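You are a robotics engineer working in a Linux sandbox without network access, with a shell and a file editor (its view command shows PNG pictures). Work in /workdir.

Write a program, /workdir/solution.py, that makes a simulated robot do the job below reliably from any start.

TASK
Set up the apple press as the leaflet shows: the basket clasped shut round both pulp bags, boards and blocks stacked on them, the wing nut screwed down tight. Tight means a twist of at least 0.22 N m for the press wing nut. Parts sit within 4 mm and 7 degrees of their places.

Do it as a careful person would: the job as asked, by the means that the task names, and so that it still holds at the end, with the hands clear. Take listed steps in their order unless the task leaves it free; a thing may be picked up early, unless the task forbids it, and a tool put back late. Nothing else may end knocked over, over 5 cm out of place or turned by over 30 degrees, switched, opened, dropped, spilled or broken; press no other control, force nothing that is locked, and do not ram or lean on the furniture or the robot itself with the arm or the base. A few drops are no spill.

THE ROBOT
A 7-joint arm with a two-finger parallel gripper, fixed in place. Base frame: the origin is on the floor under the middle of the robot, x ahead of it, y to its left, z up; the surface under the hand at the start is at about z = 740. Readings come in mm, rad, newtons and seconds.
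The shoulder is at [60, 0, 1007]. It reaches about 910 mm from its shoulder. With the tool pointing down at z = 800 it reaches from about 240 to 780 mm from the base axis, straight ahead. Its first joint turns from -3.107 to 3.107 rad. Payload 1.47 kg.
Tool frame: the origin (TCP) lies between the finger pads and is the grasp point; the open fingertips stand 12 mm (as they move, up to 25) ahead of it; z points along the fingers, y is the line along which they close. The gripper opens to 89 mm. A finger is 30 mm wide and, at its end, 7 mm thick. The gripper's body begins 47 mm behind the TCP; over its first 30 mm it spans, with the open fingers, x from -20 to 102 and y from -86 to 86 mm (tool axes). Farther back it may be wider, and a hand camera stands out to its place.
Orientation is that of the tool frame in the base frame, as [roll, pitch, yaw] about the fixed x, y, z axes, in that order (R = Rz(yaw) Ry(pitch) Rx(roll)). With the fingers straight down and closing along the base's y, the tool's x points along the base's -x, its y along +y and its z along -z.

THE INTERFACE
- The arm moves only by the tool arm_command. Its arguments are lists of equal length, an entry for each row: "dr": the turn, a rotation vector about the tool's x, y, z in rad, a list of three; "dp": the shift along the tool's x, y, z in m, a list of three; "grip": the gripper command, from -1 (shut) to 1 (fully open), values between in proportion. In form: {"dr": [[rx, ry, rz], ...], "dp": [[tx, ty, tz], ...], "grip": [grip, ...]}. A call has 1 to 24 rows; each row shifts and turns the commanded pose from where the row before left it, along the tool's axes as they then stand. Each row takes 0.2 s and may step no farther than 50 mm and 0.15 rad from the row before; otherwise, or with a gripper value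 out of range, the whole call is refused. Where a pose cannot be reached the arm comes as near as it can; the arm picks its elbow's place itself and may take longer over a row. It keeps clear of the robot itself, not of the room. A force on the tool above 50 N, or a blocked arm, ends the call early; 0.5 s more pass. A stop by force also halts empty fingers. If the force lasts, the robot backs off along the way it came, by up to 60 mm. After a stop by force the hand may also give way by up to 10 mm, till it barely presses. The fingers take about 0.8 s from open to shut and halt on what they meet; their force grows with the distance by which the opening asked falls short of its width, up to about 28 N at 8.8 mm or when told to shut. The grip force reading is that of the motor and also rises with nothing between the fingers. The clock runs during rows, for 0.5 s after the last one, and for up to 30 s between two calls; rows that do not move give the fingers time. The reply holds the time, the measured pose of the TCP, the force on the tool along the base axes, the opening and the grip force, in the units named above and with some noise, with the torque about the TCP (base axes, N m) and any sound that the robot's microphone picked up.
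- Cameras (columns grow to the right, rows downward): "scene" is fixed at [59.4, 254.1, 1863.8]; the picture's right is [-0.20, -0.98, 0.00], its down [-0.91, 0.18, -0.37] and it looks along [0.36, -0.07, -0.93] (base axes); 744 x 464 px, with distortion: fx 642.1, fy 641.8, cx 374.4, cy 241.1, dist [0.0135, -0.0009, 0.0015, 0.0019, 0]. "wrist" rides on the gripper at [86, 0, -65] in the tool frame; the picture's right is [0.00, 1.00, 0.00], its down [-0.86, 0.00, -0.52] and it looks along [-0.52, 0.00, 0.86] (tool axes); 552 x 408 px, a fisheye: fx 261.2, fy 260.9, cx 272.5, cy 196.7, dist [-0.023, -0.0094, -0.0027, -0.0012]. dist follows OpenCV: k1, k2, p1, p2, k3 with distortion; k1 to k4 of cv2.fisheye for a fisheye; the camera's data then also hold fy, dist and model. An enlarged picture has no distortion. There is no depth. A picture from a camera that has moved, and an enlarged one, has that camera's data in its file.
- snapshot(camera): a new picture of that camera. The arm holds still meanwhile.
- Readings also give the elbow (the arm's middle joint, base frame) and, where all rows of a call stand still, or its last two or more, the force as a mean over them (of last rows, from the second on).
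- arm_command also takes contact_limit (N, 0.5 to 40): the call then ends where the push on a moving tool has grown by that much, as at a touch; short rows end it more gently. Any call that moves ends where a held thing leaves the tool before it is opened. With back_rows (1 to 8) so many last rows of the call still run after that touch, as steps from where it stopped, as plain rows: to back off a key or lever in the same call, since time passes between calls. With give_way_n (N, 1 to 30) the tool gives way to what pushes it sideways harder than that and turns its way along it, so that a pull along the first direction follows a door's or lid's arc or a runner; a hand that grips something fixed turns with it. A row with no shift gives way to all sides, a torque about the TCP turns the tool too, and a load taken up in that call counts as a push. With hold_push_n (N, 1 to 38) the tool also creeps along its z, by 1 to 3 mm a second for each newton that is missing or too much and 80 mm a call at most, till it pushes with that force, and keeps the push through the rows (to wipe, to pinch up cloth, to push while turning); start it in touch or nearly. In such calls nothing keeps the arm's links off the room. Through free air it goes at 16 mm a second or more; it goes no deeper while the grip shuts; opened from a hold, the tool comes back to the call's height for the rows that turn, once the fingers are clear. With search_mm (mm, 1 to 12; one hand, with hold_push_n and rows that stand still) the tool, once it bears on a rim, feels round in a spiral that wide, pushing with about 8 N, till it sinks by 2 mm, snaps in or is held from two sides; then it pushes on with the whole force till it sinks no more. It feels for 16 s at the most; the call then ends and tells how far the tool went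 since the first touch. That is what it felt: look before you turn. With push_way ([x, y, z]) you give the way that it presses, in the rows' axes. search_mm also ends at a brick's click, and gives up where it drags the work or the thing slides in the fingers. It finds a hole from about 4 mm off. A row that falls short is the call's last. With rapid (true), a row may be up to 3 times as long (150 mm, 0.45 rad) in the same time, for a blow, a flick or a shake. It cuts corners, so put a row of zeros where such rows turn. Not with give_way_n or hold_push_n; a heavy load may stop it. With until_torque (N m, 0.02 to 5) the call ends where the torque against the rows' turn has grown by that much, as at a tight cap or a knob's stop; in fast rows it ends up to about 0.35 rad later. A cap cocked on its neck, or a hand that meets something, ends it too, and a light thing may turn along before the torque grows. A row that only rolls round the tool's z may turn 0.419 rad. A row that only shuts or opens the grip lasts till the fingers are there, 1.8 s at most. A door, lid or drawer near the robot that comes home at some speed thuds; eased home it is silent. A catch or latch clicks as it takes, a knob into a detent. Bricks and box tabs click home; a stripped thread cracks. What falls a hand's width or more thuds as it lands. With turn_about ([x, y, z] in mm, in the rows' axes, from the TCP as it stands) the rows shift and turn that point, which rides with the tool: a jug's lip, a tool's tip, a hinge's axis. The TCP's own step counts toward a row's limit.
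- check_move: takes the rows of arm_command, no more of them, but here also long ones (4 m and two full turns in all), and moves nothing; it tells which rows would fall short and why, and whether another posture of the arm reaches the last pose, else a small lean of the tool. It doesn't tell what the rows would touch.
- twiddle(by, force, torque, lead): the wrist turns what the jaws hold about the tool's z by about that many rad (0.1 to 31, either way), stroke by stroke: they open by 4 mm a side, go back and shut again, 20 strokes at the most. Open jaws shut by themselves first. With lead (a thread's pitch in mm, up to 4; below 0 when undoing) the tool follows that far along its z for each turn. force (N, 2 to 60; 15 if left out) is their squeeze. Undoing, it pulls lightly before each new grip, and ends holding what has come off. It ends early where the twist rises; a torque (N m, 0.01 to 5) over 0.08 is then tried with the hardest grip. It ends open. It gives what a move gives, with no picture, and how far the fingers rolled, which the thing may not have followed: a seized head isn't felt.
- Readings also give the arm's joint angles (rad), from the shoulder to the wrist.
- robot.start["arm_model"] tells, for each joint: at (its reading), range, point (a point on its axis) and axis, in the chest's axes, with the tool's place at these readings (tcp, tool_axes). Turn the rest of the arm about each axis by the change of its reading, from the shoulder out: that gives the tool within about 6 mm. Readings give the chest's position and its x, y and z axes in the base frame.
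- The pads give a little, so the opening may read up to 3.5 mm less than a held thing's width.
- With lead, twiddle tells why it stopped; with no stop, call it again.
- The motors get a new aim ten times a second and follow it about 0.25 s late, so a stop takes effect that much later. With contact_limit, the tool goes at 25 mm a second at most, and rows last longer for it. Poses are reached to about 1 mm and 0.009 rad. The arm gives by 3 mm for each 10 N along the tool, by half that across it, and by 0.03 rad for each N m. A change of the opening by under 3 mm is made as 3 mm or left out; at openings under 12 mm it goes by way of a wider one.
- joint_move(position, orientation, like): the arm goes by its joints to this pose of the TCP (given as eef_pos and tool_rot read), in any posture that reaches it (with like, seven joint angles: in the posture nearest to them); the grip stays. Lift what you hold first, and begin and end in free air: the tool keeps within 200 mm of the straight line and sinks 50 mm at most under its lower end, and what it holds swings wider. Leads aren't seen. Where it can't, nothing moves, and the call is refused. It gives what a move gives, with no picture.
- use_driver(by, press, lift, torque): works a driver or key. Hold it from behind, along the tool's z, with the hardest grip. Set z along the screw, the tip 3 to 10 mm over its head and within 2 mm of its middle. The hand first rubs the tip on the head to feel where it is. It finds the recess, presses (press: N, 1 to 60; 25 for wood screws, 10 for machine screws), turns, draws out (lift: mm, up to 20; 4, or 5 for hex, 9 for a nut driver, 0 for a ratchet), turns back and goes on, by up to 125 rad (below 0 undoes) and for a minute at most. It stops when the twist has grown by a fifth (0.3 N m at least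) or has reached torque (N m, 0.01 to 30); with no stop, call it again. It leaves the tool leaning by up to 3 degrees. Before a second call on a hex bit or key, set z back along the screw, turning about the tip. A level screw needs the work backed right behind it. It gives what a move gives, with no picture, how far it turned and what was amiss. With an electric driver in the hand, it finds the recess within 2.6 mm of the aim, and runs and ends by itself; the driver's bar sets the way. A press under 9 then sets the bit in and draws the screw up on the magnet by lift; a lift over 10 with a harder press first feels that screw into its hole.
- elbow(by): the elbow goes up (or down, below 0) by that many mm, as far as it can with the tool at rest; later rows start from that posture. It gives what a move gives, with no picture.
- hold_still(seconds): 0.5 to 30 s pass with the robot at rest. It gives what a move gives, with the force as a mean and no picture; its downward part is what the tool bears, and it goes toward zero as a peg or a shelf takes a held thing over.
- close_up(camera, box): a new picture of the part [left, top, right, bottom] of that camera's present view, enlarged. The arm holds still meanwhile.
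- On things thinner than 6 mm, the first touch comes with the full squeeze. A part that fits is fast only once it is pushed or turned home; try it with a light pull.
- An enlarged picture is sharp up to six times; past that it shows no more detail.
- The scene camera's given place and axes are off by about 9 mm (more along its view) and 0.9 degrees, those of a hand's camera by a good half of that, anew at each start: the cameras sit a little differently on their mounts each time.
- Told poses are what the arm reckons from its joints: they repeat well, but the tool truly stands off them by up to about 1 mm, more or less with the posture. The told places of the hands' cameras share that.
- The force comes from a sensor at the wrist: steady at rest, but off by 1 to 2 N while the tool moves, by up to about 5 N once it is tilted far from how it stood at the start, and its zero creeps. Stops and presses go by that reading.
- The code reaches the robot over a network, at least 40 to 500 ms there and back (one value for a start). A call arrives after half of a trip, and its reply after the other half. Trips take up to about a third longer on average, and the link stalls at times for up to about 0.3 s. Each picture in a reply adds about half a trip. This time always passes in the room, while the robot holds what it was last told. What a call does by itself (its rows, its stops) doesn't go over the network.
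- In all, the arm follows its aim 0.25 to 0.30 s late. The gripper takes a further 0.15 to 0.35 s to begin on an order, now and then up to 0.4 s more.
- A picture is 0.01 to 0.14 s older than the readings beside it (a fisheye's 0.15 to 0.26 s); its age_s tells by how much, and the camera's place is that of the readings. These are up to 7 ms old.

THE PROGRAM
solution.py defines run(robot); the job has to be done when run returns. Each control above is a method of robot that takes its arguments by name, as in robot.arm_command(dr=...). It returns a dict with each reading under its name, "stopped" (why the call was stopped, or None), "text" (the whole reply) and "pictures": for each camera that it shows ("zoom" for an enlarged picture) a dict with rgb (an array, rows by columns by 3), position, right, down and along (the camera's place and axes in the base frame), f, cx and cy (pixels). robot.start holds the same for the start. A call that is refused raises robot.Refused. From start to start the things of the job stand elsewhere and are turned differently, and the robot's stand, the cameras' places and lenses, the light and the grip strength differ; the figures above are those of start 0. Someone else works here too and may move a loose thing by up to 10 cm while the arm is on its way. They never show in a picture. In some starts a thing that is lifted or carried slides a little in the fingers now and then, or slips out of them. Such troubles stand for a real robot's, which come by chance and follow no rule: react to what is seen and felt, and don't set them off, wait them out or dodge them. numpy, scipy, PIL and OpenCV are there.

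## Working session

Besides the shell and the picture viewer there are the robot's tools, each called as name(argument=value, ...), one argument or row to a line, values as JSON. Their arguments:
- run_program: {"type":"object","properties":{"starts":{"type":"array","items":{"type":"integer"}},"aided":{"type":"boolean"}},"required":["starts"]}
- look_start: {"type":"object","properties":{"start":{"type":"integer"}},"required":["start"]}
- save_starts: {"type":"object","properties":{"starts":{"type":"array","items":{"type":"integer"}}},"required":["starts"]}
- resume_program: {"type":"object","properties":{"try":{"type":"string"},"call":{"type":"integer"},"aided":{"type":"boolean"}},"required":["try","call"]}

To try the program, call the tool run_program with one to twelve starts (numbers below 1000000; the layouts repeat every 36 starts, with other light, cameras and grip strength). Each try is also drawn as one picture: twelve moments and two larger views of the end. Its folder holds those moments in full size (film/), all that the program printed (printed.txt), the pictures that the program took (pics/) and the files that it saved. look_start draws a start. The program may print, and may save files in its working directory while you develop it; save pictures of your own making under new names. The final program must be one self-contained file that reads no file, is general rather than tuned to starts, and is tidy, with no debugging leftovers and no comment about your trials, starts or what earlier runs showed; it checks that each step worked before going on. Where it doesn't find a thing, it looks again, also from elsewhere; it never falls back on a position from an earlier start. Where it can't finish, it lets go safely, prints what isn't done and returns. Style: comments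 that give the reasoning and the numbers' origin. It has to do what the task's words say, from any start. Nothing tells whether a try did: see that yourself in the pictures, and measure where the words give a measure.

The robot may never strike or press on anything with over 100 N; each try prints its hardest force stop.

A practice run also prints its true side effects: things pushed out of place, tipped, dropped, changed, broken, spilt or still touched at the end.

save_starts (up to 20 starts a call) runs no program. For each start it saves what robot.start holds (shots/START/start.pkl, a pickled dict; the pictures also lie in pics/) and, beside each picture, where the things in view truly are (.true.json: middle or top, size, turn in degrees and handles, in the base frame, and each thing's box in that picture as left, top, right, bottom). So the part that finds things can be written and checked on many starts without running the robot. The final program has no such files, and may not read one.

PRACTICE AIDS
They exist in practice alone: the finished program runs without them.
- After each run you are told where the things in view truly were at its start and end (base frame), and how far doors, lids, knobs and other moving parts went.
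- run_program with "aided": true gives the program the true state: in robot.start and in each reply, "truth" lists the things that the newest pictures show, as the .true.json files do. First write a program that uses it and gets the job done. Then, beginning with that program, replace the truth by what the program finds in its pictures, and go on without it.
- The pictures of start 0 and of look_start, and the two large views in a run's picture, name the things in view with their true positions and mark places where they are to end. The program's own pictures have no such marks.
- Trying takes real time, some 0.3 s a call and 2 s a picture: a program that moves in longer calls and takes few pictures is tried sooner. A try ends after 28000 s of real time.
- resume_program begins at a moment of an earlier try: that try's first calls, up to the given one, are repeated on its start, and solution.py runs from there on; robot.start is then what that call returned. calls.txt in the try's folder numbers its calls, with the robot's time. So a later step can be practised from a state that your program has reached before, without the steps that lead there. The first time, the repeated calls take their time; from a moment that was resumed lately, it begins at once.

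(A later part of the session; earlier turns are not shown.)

```bash
cd /workdir && cat src/i_job.py
```

```text
from h_scout import *  # build: drop


# ---------------------------------------------------------------- taking and carrying

class Hold:
    """A part in the jaws, with its pose T in the tool's frame and the tool's pose where it was taken."""

    def __init__(self, thing, g, tool):
        self.thing, self.grasp, self.source = thing, g, tool
        self.T, self.outline = inv(g.T), thing.shape

    @property
    def body(self):
        return np.r_[hand(round(self.grasp.width)).skin, apply(self.T, self.thing.shape.skin)]

    def see_resting(self, view, screens):
        """Measures the part before it is lifted, while only its place and turn on its support are unknown.

        A curved part is pinched along a line only, and may or may not turn to the jaws as they close.
        """
        shape, before = self.thing.shape, self.thing.T
        pinch = apply(view.tool, fingertip(self.grasp.width) * UP)
        starts = [(0, before), (0, before @ self.grasp.skew),
                  *((0.05, nudged(before, pinch, np.zeros(3), (0, 0, turn))) for turn in rad([5, -5, 10, -10]))]
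        _, T, fit = max(((doubt, *settle([view], shape, start, screens, 2, 4)) for doubt, start in starts),
                        key=lambda entry: entry[2].support - entry[0])
        LOG("  resting", (inv(inv(self.grasp.T)) @ inv(view.tool) @ T)[:3, 3], np.degrees(turn_of(self.grasp.T @ inv(view.tool) @ T)), f"{fit.support:.2f}")  # build: drop
        self.T = inv(view.tool) @ T
        # Later pictures are compared with this one's outline, so that the model's own errors cancel.
        self.outline = traced(view, shape, inv(view.T) @ T, 1.5 if self.thing.kind == "bag" else 0.4)

    def see(self, views, screens):
        """The part's pose once it has slid or swung in the plane of the pads, which leave it no other freedom."""
        def slid(x):
            return nudged(self.T, fingertip(self.grasp.width) * UP, x[:3], x[3:])

        fit = fit_widely([term(view, self.outline, lambda x, view=view: view.tool @ slid(x), screens) for view in views],
                         [2, 0.4, 2, 0.008, 0.05, 0.015], 8, (3, 1, 3, 1, 3, 1))
        LOG("  held", fit.x * (1, 1, 1, 57, 57, 57), f"{fit.support:.2f} n{fit.count:.0f}")  # build: drop
        return slid(fit.x)


class Porter(Scout):
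    """Takes parts, carries them and sets them down."""

    def __init__(self, robot):
        super().__init__(robot)
        self.hold, self.mishaps = None, 0

    def varied(self, choice):
        """The grasps, with their costs shuffled after mishaps in a row, so that a bad one is not tried for ever."""
        shuffle = np.random.default_rng(self.mishaps).uniform(0, max(0, self.mishaps - 1), len(choice))
        return [g._replace(cost=g.cost + extra) for g, extra in zip(choice, shuffle)]

    def plan_carry(self, thing, choice, goals, hover, most_drop):
        """The best Plan to one of the goals for which the arm also has a way, or None."""
        if thing.kind in TOPS and room_to_lift(thing.shape, thing.T, [self.pan.bulk], 1) < 1:
            return None
        planner = self.planner(thing)
        for _ in range(4):
            plan = planner.plan(thing, choice, goals, hover * UP, self.solids(thing), most_drop)
            if plan is None:
                break
            g = plan.grasp
            ends = shifted(thing.T @ g.skew @ g.T, LIFT * UP), shifted(plan.goal @ g.T, hover * UP)
            # Only a steeply tilted hand comes near the straight wrist at which the arm flips.
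            if abs(heading(ends[0])[1]) < 0.4 or planner.route(*ends, Hold(thing, g, ends[0]).body, 14, 25):
                return plan
            choice = [other for other in choice if norm(turn_of(inv(other.T) @ g.T)) > 0.05]
        return None

    def check_hold(self):
        """Keeps the held part's pose up to date, and notices by the closing jaws if it has slipped out."""
        thing = self.hold.thing
        thing.T = self.arm.T @ self.hold.T
        if self.arm.gap < self.hold.grasp.width / 2 or "left the tool" in (self.arm.stopped or ""):
            LOG("SLIP", thing.kind, thing.middle)  # build: drop
            self.hold = None
            self.forget(thing)
            if thing.kind == "block":
                self.rests["block"] = [np.eye(4), rolled("block", np.eye(4), (np.pi / 2, 0, 0))]
            raise Lost(thing)

    def follow(self, way, **options):
        stopped = self.arm.go(*way, **options)
        self.check_hold()
        if stopped:
            raise Lost(self.hold.thing)

    def grip(self, thing, g, take):
        """Brings the tool from just above a part down to take, grips the part and lifts it."""
        arm, opening = self.arm, self.arm.gap
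        arm.go(shifted(take, LIFT * UP))
        if arm.go(take, step=4, contact_limit=5) and arm.T[2, 3] > take[2, 3] + 4:
            raise Lost(thing.holder or thing)
        # A part that is taken askew may stay so, and then holds the jaws farther apart.
        if not g.width - 4 < arm.jaws(0) < max(g.width + 4, g.opening - 10):
            arm.jaws(opening)
            self.forget(thing)
            raise Lost(thing)
        self.hold, thing.holder = Hold(thing, g, arm.T), None
        if thing.kind != "clasp":
            view = self.eyes.zoom(apply(thing.T, thing.shape.corners))
            self.hold.see_resting(view, self.solids(thing))
            self.check_hold(); TRUE(self, thing, view)  # build: drop
        self.follow([shifted(arm.aim, LIFT * UP)], step=8)

    def approach(self, thing, g):
        """Looks at a loose part, and brings the hand over it for a grasp."""
        self.arm.jaws(g.opening)
        seen = thing.holder or thing
        self.travel(self.lookout(seen, *heading(thing.T @ g.skew @ g.T)), 235)
        view = self.eyes.look()
        if self.pan_gone([view]):
            raise Lost(self.pan)
        self.sight(thing, view, 4)
        # A last look from just above, since the part may have been moved while the arm came down.
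        self.travel(shifted(thing.T @ g.skew @ g.T, LIFT * UP), 0)
        self.sight(thing, self.eyes.zoom(apply(seen.T, seen.shape.corners)), 2.5)

    def take(self, thing, g):
        self.approach(thing, g)
        self.grip(thing, g, thing.T @ g.skew @ g.T)

    def way_to(self, T):
        """A low way for the tool with its part to T, or as near to it as the arm reaches."""
        planner = self.planner(self.hold.thing)
        end = planner.within_reach(T)
        way = None if end is None else planner.route(self.arm.aim, end, self.hold.body, 14, 25)
        if way is None:
            raise Blocked(f"no way to carry the {self.hold.thing.kind} was found")
        return way

    def shows_press(self, T):
        """Whether the camera would see a good part of the pan's rim, with the tool and the held part at T."""
        points = apply(inv(T) @ self.pan.T, level(arc(90, n=24), 57))
        inside = self.eyes.first.holds(self.eyes.first.pixels(apply(inv(self.eyes.mount), points)), 20)
        eye = self.eyes.mount[:3, 3]
        behind = self.hold.thing.shape.hides(apply(inv(self.hold.T), eye), apply(inv(self.hold.T), points))
        return (inside & ~behind).mean() > 0.4

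    def carry(self, goal):
        """Carries the part to the press, with a look at the pan on the way, before it could strike a moved one."""
        way = self.way_to(goal @ inv(self.hold.T))
        showing = [k for k, T in enumerate(way[:-1]) if self.shows_press(T)]
        # The pan's radius, 100 mm that it may have been moved, and half a basket.
        afar = [k for k in showing if norm(way[k][:2, 3] - self.pan.T[:2, 3]) > 270]
        for k in afar[-1:] or showing[:1]:
            self.follow(way[:k + 1], step=25)
            way = way[k + 1:]
            if self.pan_gone([self.eyes.zoom(apply(self.pan.T, self.pan.shape.corners))]):
                raise Lost(self.pan)
        self.follow(way, step=25)

    def let_go(self):
        self.hold = None
        self.arm.jaws(self.arm.gap + LET_GO)
        self.arm.move(LIFT * UP, step=8)

    def set_down(self, T):
        """Brings the tool over T, lowers the part till it touches, and lets go."""
        self.follow(self.way_to(shifted(T, LIFT * UP)), step=25)
        self.arm.go(shifted(T, -4 * UP), step=2, contact_limit=4)
        self.check_hold()
        self.let_go()

    def fetch(self, thing):
        """Sets a part upright on a free spot in easy reach; returns whether there was a way."""
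        middle, choice = thing.shape.middle, self.varied(fetching_grasps(thing.kind))
        spots = self.free_spots(thing)[::6] if thing.kind != "clasp" else []
        # A block on its side may be rolled either way.
        ups = [np.eye(4)] + [rolled("block", np.eye(4), (np.pi, 0, 0))] * (thing.kind == "block")
        for spot in spots[:4]:
            goals = [flat(*spot, self.table, yaw) @ flat(-middle[0], -middle[1], 0) @ up
                     for yaw in rad(np.arange(0, 360, 30)) for up in ups]
            plan = self.plan_carry(thing, choice, goals, LIFT, 0)
            if plan:
                LOG("== fetch", thing.kind, spot, f"cost {plan.cost:.1f}", np.degrees(turn_of(plan.grasp.skew)), np.degrees(heading(thing.T @ plan.grasp.skew @ plan.grasp.T)))  # build: drop
                self.take(thing, plan.grasp)
                self.set_down(plan.goal @ inv(self.hold.T))
                self.forget(thing)
                self.search(spot)
                return True
        return False

    def drag(self, by):
        """Lowers the shut fingertips on the part under them, slides it along by that much, and rises again."""
        arm, way = self.arm, by / norm(by)
        if arm.move(-(LIFT + 5) * UP, step=2, contact_limit=2):
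            start, free, asked, gone = arm.T[:3, 3], arm.force, 0, 0
            # With 7 N the fingertip holds better than the part's support. That takes 2 mm on steel and 5 on a bag.
            for _ in range(3):
                if arm.move(-2 * UP, step=1, rest=2) or arm.force[2] - free[2] > 7:
                    break
            # The arm gives by about 1 mm for each newton, so it goes on by what is missing, unless the part is stuck.
            while norm(by) - gone > 0.7 and asked - gone < 14 and (free - arm.force) @ way < 12 and not arm.stopped:
                stride = min(norm(by) - gone, 12)
                arm.move(stride * way, step=1.5, rest=2)
                asked, gone = asked + stride, (arm.T[:3, 3] - start) @ way
            arm.move((gone - asked) * way, step=2)
        arm.move(LIFT * UP, step=8)

    def pull_clear(self, thing):
        """Drags a flat part out from under the pan or from between others; returns whether there was a way."""
        planner, shape = self.planner(thing), thing.shape
        tightest = min(2, clearance(shape, thing.T, planner.obstacles))
        ways = level(np.r_[arc(35, n=12)[1:], arc(70, n=12)[1:]], 0)
        goals = [shifted(thing.T, by) for by in ways[self.inland((thing.middle + ways)[:, :2]) > 50]
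                 if all(clearance(shape, shifted(thing.T, share * by), planner.obstacles) >= tightest
                        for share in (0.25, 0.5, 0.75, 1))]
        now, *rooms = (room_to_lift(shape, T, planner.obstacles, 40) for T in [thing.T, *goals])
        for least in (35, 20, 5):
            better = [goal for goal, room in zip(goals, rooms) if room > max(least, now + 5)]
            choice = self.varied(presses(TOPS.get(thing.kind, ())))
            plan = better and planner.plan(thing, choice, better, LIFT * UP, self.solids(thing), 0)
            if plan:
                by = (plan.goal - thing.T)[:3, 3]
                LOG("== fetch drag", thing.kind, by, least, f"cost {plan.cost:.1f}", np.degrees(heading(thing.T @ plan.grasp.T)), plan.grasp.T[:3, 3])  # build: drop
                self.approach(thing, plan.grasp)
                self.arm.go(shifted(thing.T @ plan.grasp.T, LIFT * UP))
                self.drag(by)
                self.forget(thing)
                self.search(thing.middle + by)
                return True
        return False


# ---------------------------------------------------------------- the job

# What goes where, in the leaflet's order: a kind of part and its seats in the pan's frame. Halves are
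# aimed outward by half their play, so that they clear each other, the keys and the spindle.
HALF_TURN = flat(0, 0, 0, np.pi)
STEPS = [(kind, [seat] if kind in ("plate", "nut") else [seat, HALF_TURN @ seat]) for kind, seat in [
    ("basket", flat(0, 1.3, FLOOR)), ("clasp", flat(EYE_X, 0, 98)), ("bag", flat(0, 0.3, FLOOR)),
    ("board", flat(0, 1.4, 130)), ("block", flat(21, 0, 144, np.pi / 2)), ("block", flat(0, 21, 164)),
    ("plate", flat(0, 0, 184)), ("nut", flat(0, 0, SPINDLE_TOP - 2))]]
# The turns, in degrees, after which a part sits just as well.
ALIKE = dict(clasp=180, block=180, plate=30, nut=30)
# How high over its seat a part is lined up: about 10 mm over the rim, eye or spindle that it has to pass.
HOVER = dict(basket=24, clasp=35, bag=104, board=18, block=12, plate=41, nut=12)
# How far a part may be let go over its seat where the fingers do not fit into the basket or between blocks.
MOST_DROP = dict(bag=33, board=5, block=3)
# Where to aim, one try after the other, when a part lands on a rim: the play is only about 1 mm each way.
RETRIES = [(0, 0), (0, 1), (0, -1), (1.5, 0), (-1.5, 0), (0, 2), (2.5, 1), (-2.5, 1), (0, -2)]
# What is checked again after bags and boards, which rub on the basket halves.
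DISTURBED = dict(bag=("basket", "clasp"), board=("clasp",))
NUT_SEAT, PITCH = 200.0, 1.75  # the plate's top, and the lead of the M12 spindle
TIGHT = 0.35  # N m, to be read twice in a row: 0.22 is asked for, and a reading may be 0.1 off while the pads slip


class Job(Porter):
    """Builds up the press."""

    def __init__(self, robot):
        super().__init__(robot)
        self.steps, self.faults = [(kind, list(seats)) for kind, seats in STEPS], []

    def look_at(self, thing, seat, spindle):
        """An enlarged picture of a part and of its seat with 20 mm round it, and maybe of the spindle's top."""
        corners = thing.shape.corners
        around = corners + 20 * np.sign(corners - thing.shape.middle) * (1, 1, 0)
        top = disc(10, SPINDLE_TOP, SPINDLE_TOP, 4 * spindle)
        return self.eyes.zoom(np.r_[apply(thing.T, corners), apply(self.pan.T, np.r_[apply(seat, around), top])])

    def measure(self, seat):
        """Finds the held part and the press in one picture, so that the camera's errors cancel."""
        self.check_hold()
        hold, thing = self.hold, self.hold.thing
        on_spindle = thing.kind in ("plate", "nut")
        view = self.look_at(thing, seat, on_spindle)
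        T = hold.see([view], self.solids(thing))
        if norm(apply(T, thing.shape.corners) - apply(hold.T, thing.shape.corners), axis=1).max() > 4:
            # An edge of the press may pass for the part's own, but does not rise with the hand.
            self.arm.move(15 * UP, step=8, rest=2)
< truncated lines 276-313 >
....aim
            if self.lower(self.pan.T @ aim, drop):
                return
            on_rim = self.arm.T[2, 3] < hover[2, 3] - 3
            self.follow([hover], step=8)
            if not on_rim:
                break
        # It must sit in the fingers otherwise than thought, and has to be taken anew.
        raise Lost(self.hold.thing)

    def inspect(self, thing, seat):
        """Measures a part that has been let go; returns by what shift and how many degrees it is off its seat.

        Seen from straight over the spindle, its place does not depend on any height; a second view tells those.
        """
        thing.T = self.pan.T @ seat
        views = [self.look_at(thing, seat, False)]
        R = pointing(heading(self.arm.aim)[0], 0.26)
        above = self.planner().perch(pose(apply(self.pan.T, 370 * UP) - R @ self.eyes.mount[:3, 3], R), self.arm.gap, 235)
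        if above is not None:
            with contextlib.suppress(Blocked):
                self.travel(above, 0)
                views.append(self.look_at(thing, seat, True))
        self.find_press(views, thing, ["pan"])
        goal = self.pan.T @ seat
        middle = apply(goal, thing.shape.middle)
        terms = [term(view, thing.shape, lambda x: nudged(goal, middle, x[:3], x[3:]), self.solids(thing)) for view in views]
        fit = Fit(terms, [1.5, 1.5, 1.5, 0.025, 0.025, dict(nut=0.3, clasp=0.1).get(thing.kind, 0.03)], 7)
        if fit.support < 0.4:
            # With so much freedom a model matches a little better by chance, which must not count.
            wide = Fit(terms, [6, 6, 4, 0.05, 0.05, 0.3], 22)
            LOG("  wide", round(fit.support, 2), round(wide.support, 2), wide.x)  # build: drop
            fit = wide if wide.support > fit.support + 0.1 else fit
        thing.T = nudged(goal, middle, fit.x[:3], fit.x[3:])
        LOG("  seated", fit.x * (1, 1, 1, 57, 57, 57), f"{fit.support:.2f} n{fit.count:.0f}"); TRUE(self, thing, views[-1])  # build: drop
        if fit.support < 0.2:
            raise Lost(thing)
        return fit.x[:3], np.degrees(norm(fit.x[3:5] if thing.kind in ("plate", "nut") else fit.x[3:]))

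    def reach_for(self, part, choice, goal):
        """Brings the hand over a part of the press, ready to move it to a goal; returns the grasp, or None."""
        plan = self.planner(part).plan(part, choice, [goal], LIFT * UP, self.solids(part), 0)
        with contextlib.suppress(Blocked):
            if plan:
                LOG("  nudge", part.kind, (goal - part.T)[:3, 3], np.degrees(heading(part.T @ plan.grasp.T)), plan.grasp.width)  # build: drop
                self.arm.jaws(plan.grasp.opening)
                self.travel(shifted(part.T @ plan.grasp.T, LIFT * UP), 0)
                return plan.grasp
        return None

    def centre(self, bag, seat):
        """Inspects a bag and, since no finger fits beside it, slides it along the seam by a fingertip on its top."""
        shift, turn = self.inspect(bag, seat)
        for _ in range(4):
            along = bag.T[:3, 0]
            off = shift @ along
            # The bag gives by 1.5 mm before it slides. Pressing behind its middle keeps it from tipping.
            by, spot = -(off + 1.5 * np.sign(off)) * along, np.array([12 * np.sign(off), 32, HEIGHT["bag"]])
            if abs(off) < 1.8 or abs(shift[2]) > 3 or not self.reach_for(bag, presses([spot]), shifted(bag.T, by)):
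                break
            self.drag(by)
            shift, turn = self.inspect(bag, seat)
        return shift, turn

    def review(self, part):
        """Measures a basket half or a clasp again, and turns a clasp back in its eyes if need be.

        Each millimetre that a half has shifted along the seam turns the clasps by 4 degrees.
        """
        for _ in range(3):
            shift = self.inspect(part, part.seat)[0]
            goal = shifted(self.pan.T @ part.seat, shift * (0.5, 0.5, 1))
            askew = part.kind == "clasp" and abs(yaw_of(inv(goal) @ part.T)) > rad(3.5)
            g = askew and self.reach_for(part, grasps("clasp"), goal)
            if not g:
                break
            if not self.arm.go(part.T @ g.T, step=4, contact_limit=5):
                self.arm.jaws(0)
                self.arm.go(goal @ g.T, turn=0.03, rest=2)
            self.let_go()
        return True

    def seat(self, thing, plan):
        """Brings a part to its seat, checks it there, and takes it again if it does not sit well."""
        seat, kind = inv(self.pan.T) @ plan.goal, thing.kind
        outward = (apply(plan.goal, thing.shape.middle) - self.pan.T[:3, 3]) * (1, 1, 0)
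        if kind in ("plate", "nut"):
            # A part for the spindle first waits aside, so that the camera sees the spindle's top past it.
            outward = -(plan.goal @ plan.grasp.T)[:3, 0] * (1, 1, 0) * 1.4
        else:
            outward /= norm(outward)
        waits = [shifted(plan.goal, aside * outward + (HOVER[kind] + 8) * UP) for aside in (40, 25, 10, 0)]
        self.take(thing, plan.grasp)
        self.carry(next((T for T in waits if fits(plan.grasp.width, T @ plan.grasp.T, self.solids(thing))), waits[-1]))
        aim = seat
        for tries_left in (2, 1, 0):
            try:
                self.insert(aim, plan.drop)
            except Lost:
                # A part that has slipped out over its seat may well have landed in it.
                if self.hold:
                    raise
                self.arm.jaws(plan.grasp.width + LET_GO)
                self.arm.move(LIFT * UP, step=8)
            else:
                if kind == "nut":
                    seat = self.tighten()
                elif kind == "bag":
                    # A bag swings toward the off-centre grip as it leaves it, so it starts from the other side.
                    self.arm.move(-2.5 * np.sign(plan.grasp.T[0, 3]) * plan.goal[:3, 0], step=1, contact_limit=2)
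                self.let_go()
            shift, turn = self.centre(thing, seat) if kind == "bag" else self.inspect(thing, seat)
            # Only blocks lie free, and so are held to half the 4 mm allowed; the others are guided by their seats.
            # A board that has caught on a rim with one corner is only 2 mm too high in its middle.
            good = (norm(shift[:2]) < (2 if kind == "block" else 3.3) and -3 < shift[2] < (1.3 if kind == "board" else 3)
                    and turn < 4.5)
            drop = max(0, plan.drop - shift[2])
            if good or kind == "nut" or drop > 6 or not tries_left:
                break
            take = shifted(thing.T @ plan.grasp.T, drop * UP)
            self.travel(shifted(take, LIFT * UP), 0)
            self.grip(thing, plan.grasp, take)
            if kind == "block" and norm(shift) < 5:
                aim = shifted(aim, -0.5 * (inv(self.pan.T)[:3, :3] @ shift) * (1, 1, 0))
        if abs(shift[2]) > 5:
            raise Unfinished(f"a {kind} is not down in its place")
        thing.seat = seat
        if norm(shift) > 4 or turn > 7:
            self.faults.append(f"a {kind} sits {norm(shift):.1f} mm and {turn:.0f} degrees off its place")

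    def screw(self, angle, step, rest=0, **options):
        """Turns the tool clockwise round the spindle; returns why it was stopped, or None."""
        axis, count = inv(self.arm.aim) @ pose(self.pan.T[:3, 3]), int(abs(angle) / step) + 1
        return self.arm.rows([axis @ flat(0, 0, 0, -angle / count) @ inv(axis)] * count + [np.eye(4)] * rest, **options)

    def wind(self, zero):
        """Turns the nut on by a degree at a time, as far as the wrist goes; returns whether it got tight.

        The pads slip round the hub from about 0.3 N m, and then drive the nut by its wings.
        """
        twists = [0]
        while self.arm.joints[6] < 2.85 and len(twists) < 300:
            self.screw(0.018, 0.02, rest=2)
            twists.append(self.arm.torque[2] - zero)
            LOG("slow", self.arm.joints[6].round(2).item(), twists[-1].round(2).item(), round(self.arm.T[2, 3], 1))  # build: drop
            if min(twists[-2:]) > TIGHT:
                return True
        return False

    def tighten(self):
        """Runs the nut down by half turns and tightens it; returns its pose in the pan's frame."""
        arm, g = self.arm, self.hold.grasp
        level, zero = self.hold.thing.T[2, 3], arm.torque[2]
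        # From the spindle's top it is 15 mm at the most, or 17 half turns.
        for _ in range(24):
            angle = 2.0 - arm.joints[6]
            level = max(self.pan.T[2, 3] + NUT_SEAT, level - PITCH * angle / (2 * np.pi))
            # A light push lets the thread catch. Running free, the twist stays under 0.06 N m.
            if self.screw(angle, 0.135, hold_push_n=4, until_torque=0.1):
                arm.aim = arm.T
                if self.wind(zero):
                    return flat(0, 0, NUT_SEAT, yaw_of(inv(self.pan.T) @ arm.T @ inv(g.T)))
            LOG("stroke", arm.joints[6].round(2).item(), (arm.torque[2] - zero).round(2).item(), round(arm.T[2, 3], 1), round(level, 1))  # build: drop
            # The open fingers rise over the wings, go back by half a turn and grip the hub again.
            self.hold = None
            again = pose((*self.pan.T[:2, 3], level + g.T[2, 3]), pointing(heading(arm.T)[0] + np.pi))
            arm.aim = arm.T
            arm.jaws(g.opening)
            arm.rows([pose((0, 0, -12))] * 2 + [pose(turn=(0, 0, -np.pi / 8))] * 8)
            arm.go(shifted(again, 24 * UP), again, step=10)
            zero = arm.torque[2]
            if abs(arm.jaws(0) - g.width) > 6:
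                raise Unfinished("the nut could not be gripped again")
        raise Unfinished("the nut did not get tight")

    # ------------------------------------------------------------ the steps

    def plan(self, thing, seat):
        """A Plan for a part to a seat in the pan's frame, or None."""
        goal, choice = self.pan.T @ seat, self.varied(grasps(thing.kind))
        if thing.kind == "board":
            # A board fits its basket half with only 1.5 mm to spare, so it goes by where that half stands.
            half = min((part for part in self.press if part.kind == "basket"),
                       key=lambda part: norm(part.middle - apply(goal, thing.shape.middle)))
            goal = flat(*apply(half.T, (0, 0.2, 0))[:2], goal[2, 3], yaw_of(half.T))
        elif thing.kind == "nut":
            choice = [g for g in choice if g.T[2, 2] < -0.999]
        goals = [goal @ flat(0, 0, 0, rad(yaw)) for yaw in range(0, 360, ALIKE.get(thing.kind, 360))]
        plan = self.plan_carry(thing, choice, goals, HOVER[thing.kind], MOST_DROP.get(thing.kind, 0))
        if plan and thing.kind == "nut":
            # With the wrist wound back, the first stroke takes the nut well onto its thread.
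            wrist = self.reach.joints(plan.goal @ plan.grasp.T)[6]
            plan = plan._replace(goal=plan.goal @ flat(0, 0, 0, wrist + 2.2))
        return plan

    def fill(self, kind, seats):
        """Works toward filling one of the seats with the nearest part of the kind; returns whether all are filled."""
        HOOK("step", self)  # build: drop
        self.unwind()
        things = sorted((thing for thing in self.loose if thing.kind == kind),
                        key=lambda thing: norm(thing.middle - self.pan.middle))
        if not things:
            # A clasp may still be in its holder, and is counted again with it.
            self.loose = [thing for thing in self.loose if (kind, thing.kind) != ("clasp", "holder")]
            self.gather(self.sweep(np.linspace(86, -34, 8)))
            if kind not in (thing.kind for thing in self.loose):
                raise Unfinished(f"a {kind} was not found")
            return False
        for thing in things:
            plans = [(plan, k) for k, seat in enumerate(seats) if (plan := self.plan(thing, seat))]
            if plans:
                break
        else:
            if not any(self.pull_clear(thing) or self.fetch(thing) for thing in things):
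                raise Unfinished(f"no way to take a {kind} was found")
            return False
        plan, k = min(plans, key=lambda entry: entry[0].cost)
        LOG("==", kind, f"cost {plan.cost:.1f} drop {plan.drop:.0f}", np.degrees(heading(thing.T @ plan.grasp.T)), np.degrees(heading(plan.goal @ plan.grasp.T)), plan.grasp.T[:3, 3])  # build: drop
        self.seat(thing, plan)
        del seats[k]
        self.forget(thing)
        self.press.append(thing)
        self.mishaps = 0
        return not seats

    def put_back(self):
        """Sets the part in hand, if any, down where it was taken."""
        for _ in range(3):
            if self.hold:
                with contextlib.suppress(Lost):
                    self.set_down(self.hold.source)
        if self.hold:
            raise Unfinished(f"the {self.hold.thing.kind} could not be put back")

    def persist(self, task, *details):
        """Repeats a task till it tells that it is done, and recovers from what goes wrong meanwhile."""
        place = None
        for _ in range(12):
            try:
                if place is not None:
                    self.put_back()
                    self.arm.move(LIFT * UP, step=8)
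                    self.unwind()
                    self.search(place)
                    place = None
                if task(*details):
                    return
            except (Lost, Blocked) as trouble:
                LOG("LOST", getattr(trouble, "thing", self.pan).kind, repr(trouble))  # build: drop
                self.mishaps += 1
                # What stands in the hand's way unforeseen is most likely the pan with its spindle.
                place = (trouble.thing if isinstance(trouble, Lost) else self.pan).middle
        raise Unfinished("too much went wrong in one step")

    def work(self):
        for kind, seats in self.steps:
            if not seats: continue  # build: drop
            self.persist(self.fill, kind, seats)
            for part in self.press:
                if part.kind in DISTURBED.get(kind, ()):
                    self.persist(self.review, part)

    def leave(self):
        """Frees the hand without letting anything fall, and takes it up and away from the work."""
        with contextlib.suppress(Unfinished):
            self.put_back()
        if self.hold:
            self.arm.move(-300 * UP, step=4, contact_limit=4)
        if self.arm.grip < -0.99:
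            self.let_go()
        with contextlib.suppress(Unfinished):
            self.travel(self.outlook(self.reach.bearing(self.arm.T[:3, 3]), 330, 0.3))


def run(robot):
    job = Job(robot)
    try:
        job.survey()
        job.work()
    except Unfinished as trouble:
        print(f"Stopped, since {trouble}.")
    job.leave()
    job.eyes.look(); HOOK('end', job)  # build: drop
    for fault in job.faults + [f"{len(seats)} x {kind} not in place" for kind, seats in job.steps if seats]:
        print("Not done:", fault)
```

```bash
cd /workdir && sed -n 268,320p src/i_job.py
```

```text
        self.check_hold()
        hold, thing = self.hold, self.hold.thing
        on_spindle = thing.kind in ("plate", "nut")
        view = self.look_at(thing, seat, on_spindle)
        T = hold.see([view], self.solids(thing))
        if norm(apply(T, thing.shape.corners) - apply(hold.T, thing.shape.corners), axis=1).max() > 4:
            # An edge of the press may pass for the part's own, but does not rise with the hand.
            self.arm.move(15 * UP, step=8, rest=2)
            self.check_hold()
            before, view = view, self.look_at(thing, seat, on_spindle)
            T = hold.see([before, view], self.solids(thing))
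        hold.T, thing.T = T, view.tool @ T
        self.find_press([view], thing, ["pan"] if on_spindle else ["pan", "basket", "board", "block"])
        TRUE(self, thing, view)  # build: drop

    def line_up(self, seat):
        """Hovers the part right over its seat, given in the pan's frame."""
        thing = self.hold.thing
        for _ in range(4):
            self.measure(seat)
            hover = shifted(self.pan.T @ seat, HOVER[thing.kind] * UP)
            off = norm((apply(hover, thing.shape.corners) - apply(thing.T, thing.shape.corners))[:, :2], axis=1).max()
            self.follow([hover @ inv(self.hold.T)], step=10, rest=2, contact_limit=5)
            if off < 2.5:
                break

    def lower(self, goal, drop):
        """Lowers the part till it touches or is drop over its goal; returns whether it got there."""
        kind, put = self.hold.thing.kind, shifted(goal @ inv(self.hold.T), drop * UP)
        # Clasp, bag and plate may rub on their way in. For the rest, more force would only swing them in the fingers.
        limit = dict(clasp=6, bag=6, plate=8).get(kind, 3)
        if self.arm.aim[2, 3] < put[2, 3] + 45 or not self.arm.go(shifted(put, 40 * UP), step=4, contact_limit=limit):
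            self.check_hold()
            self.arm.go(put if drop else shifted(put, -6 * UP), step=1.5, contact_limit=limit)
        self.check_hold()
        short = self.arm.T[2, 3] - put[2, 3]
        LOG("  lowered", (self.arm.T - put)[:3, 3], "drop", round(drop, 1), bool(self.arm.stopped))  # build: drop
        # Rims, keys and eyes stand 6 mm or more over a seat; a board is let go before it is that far in.
        return not self.arm.stopped if kind == "board" else short < 3.5

    def insert(self, seat, drop):
        """Lowers the held part into its seat, aiming a little differently each time that it lands on a rim."""
        for x, y in RETRIES:
            aim = seat @ flat(x, y, 0)
            self.line_up(aim)
            hover = self.arm.aim
            if self.lower(self.pan.T @ aim, drop):
                return
            on_rim = self.arm.T[2, 3] < hover[2, 3] - 3
            self.follow([hover], step=8)
            if not on_rim:
                break
        # It must sit in the fingers otherwise than thought, and has to be taken anew.
```

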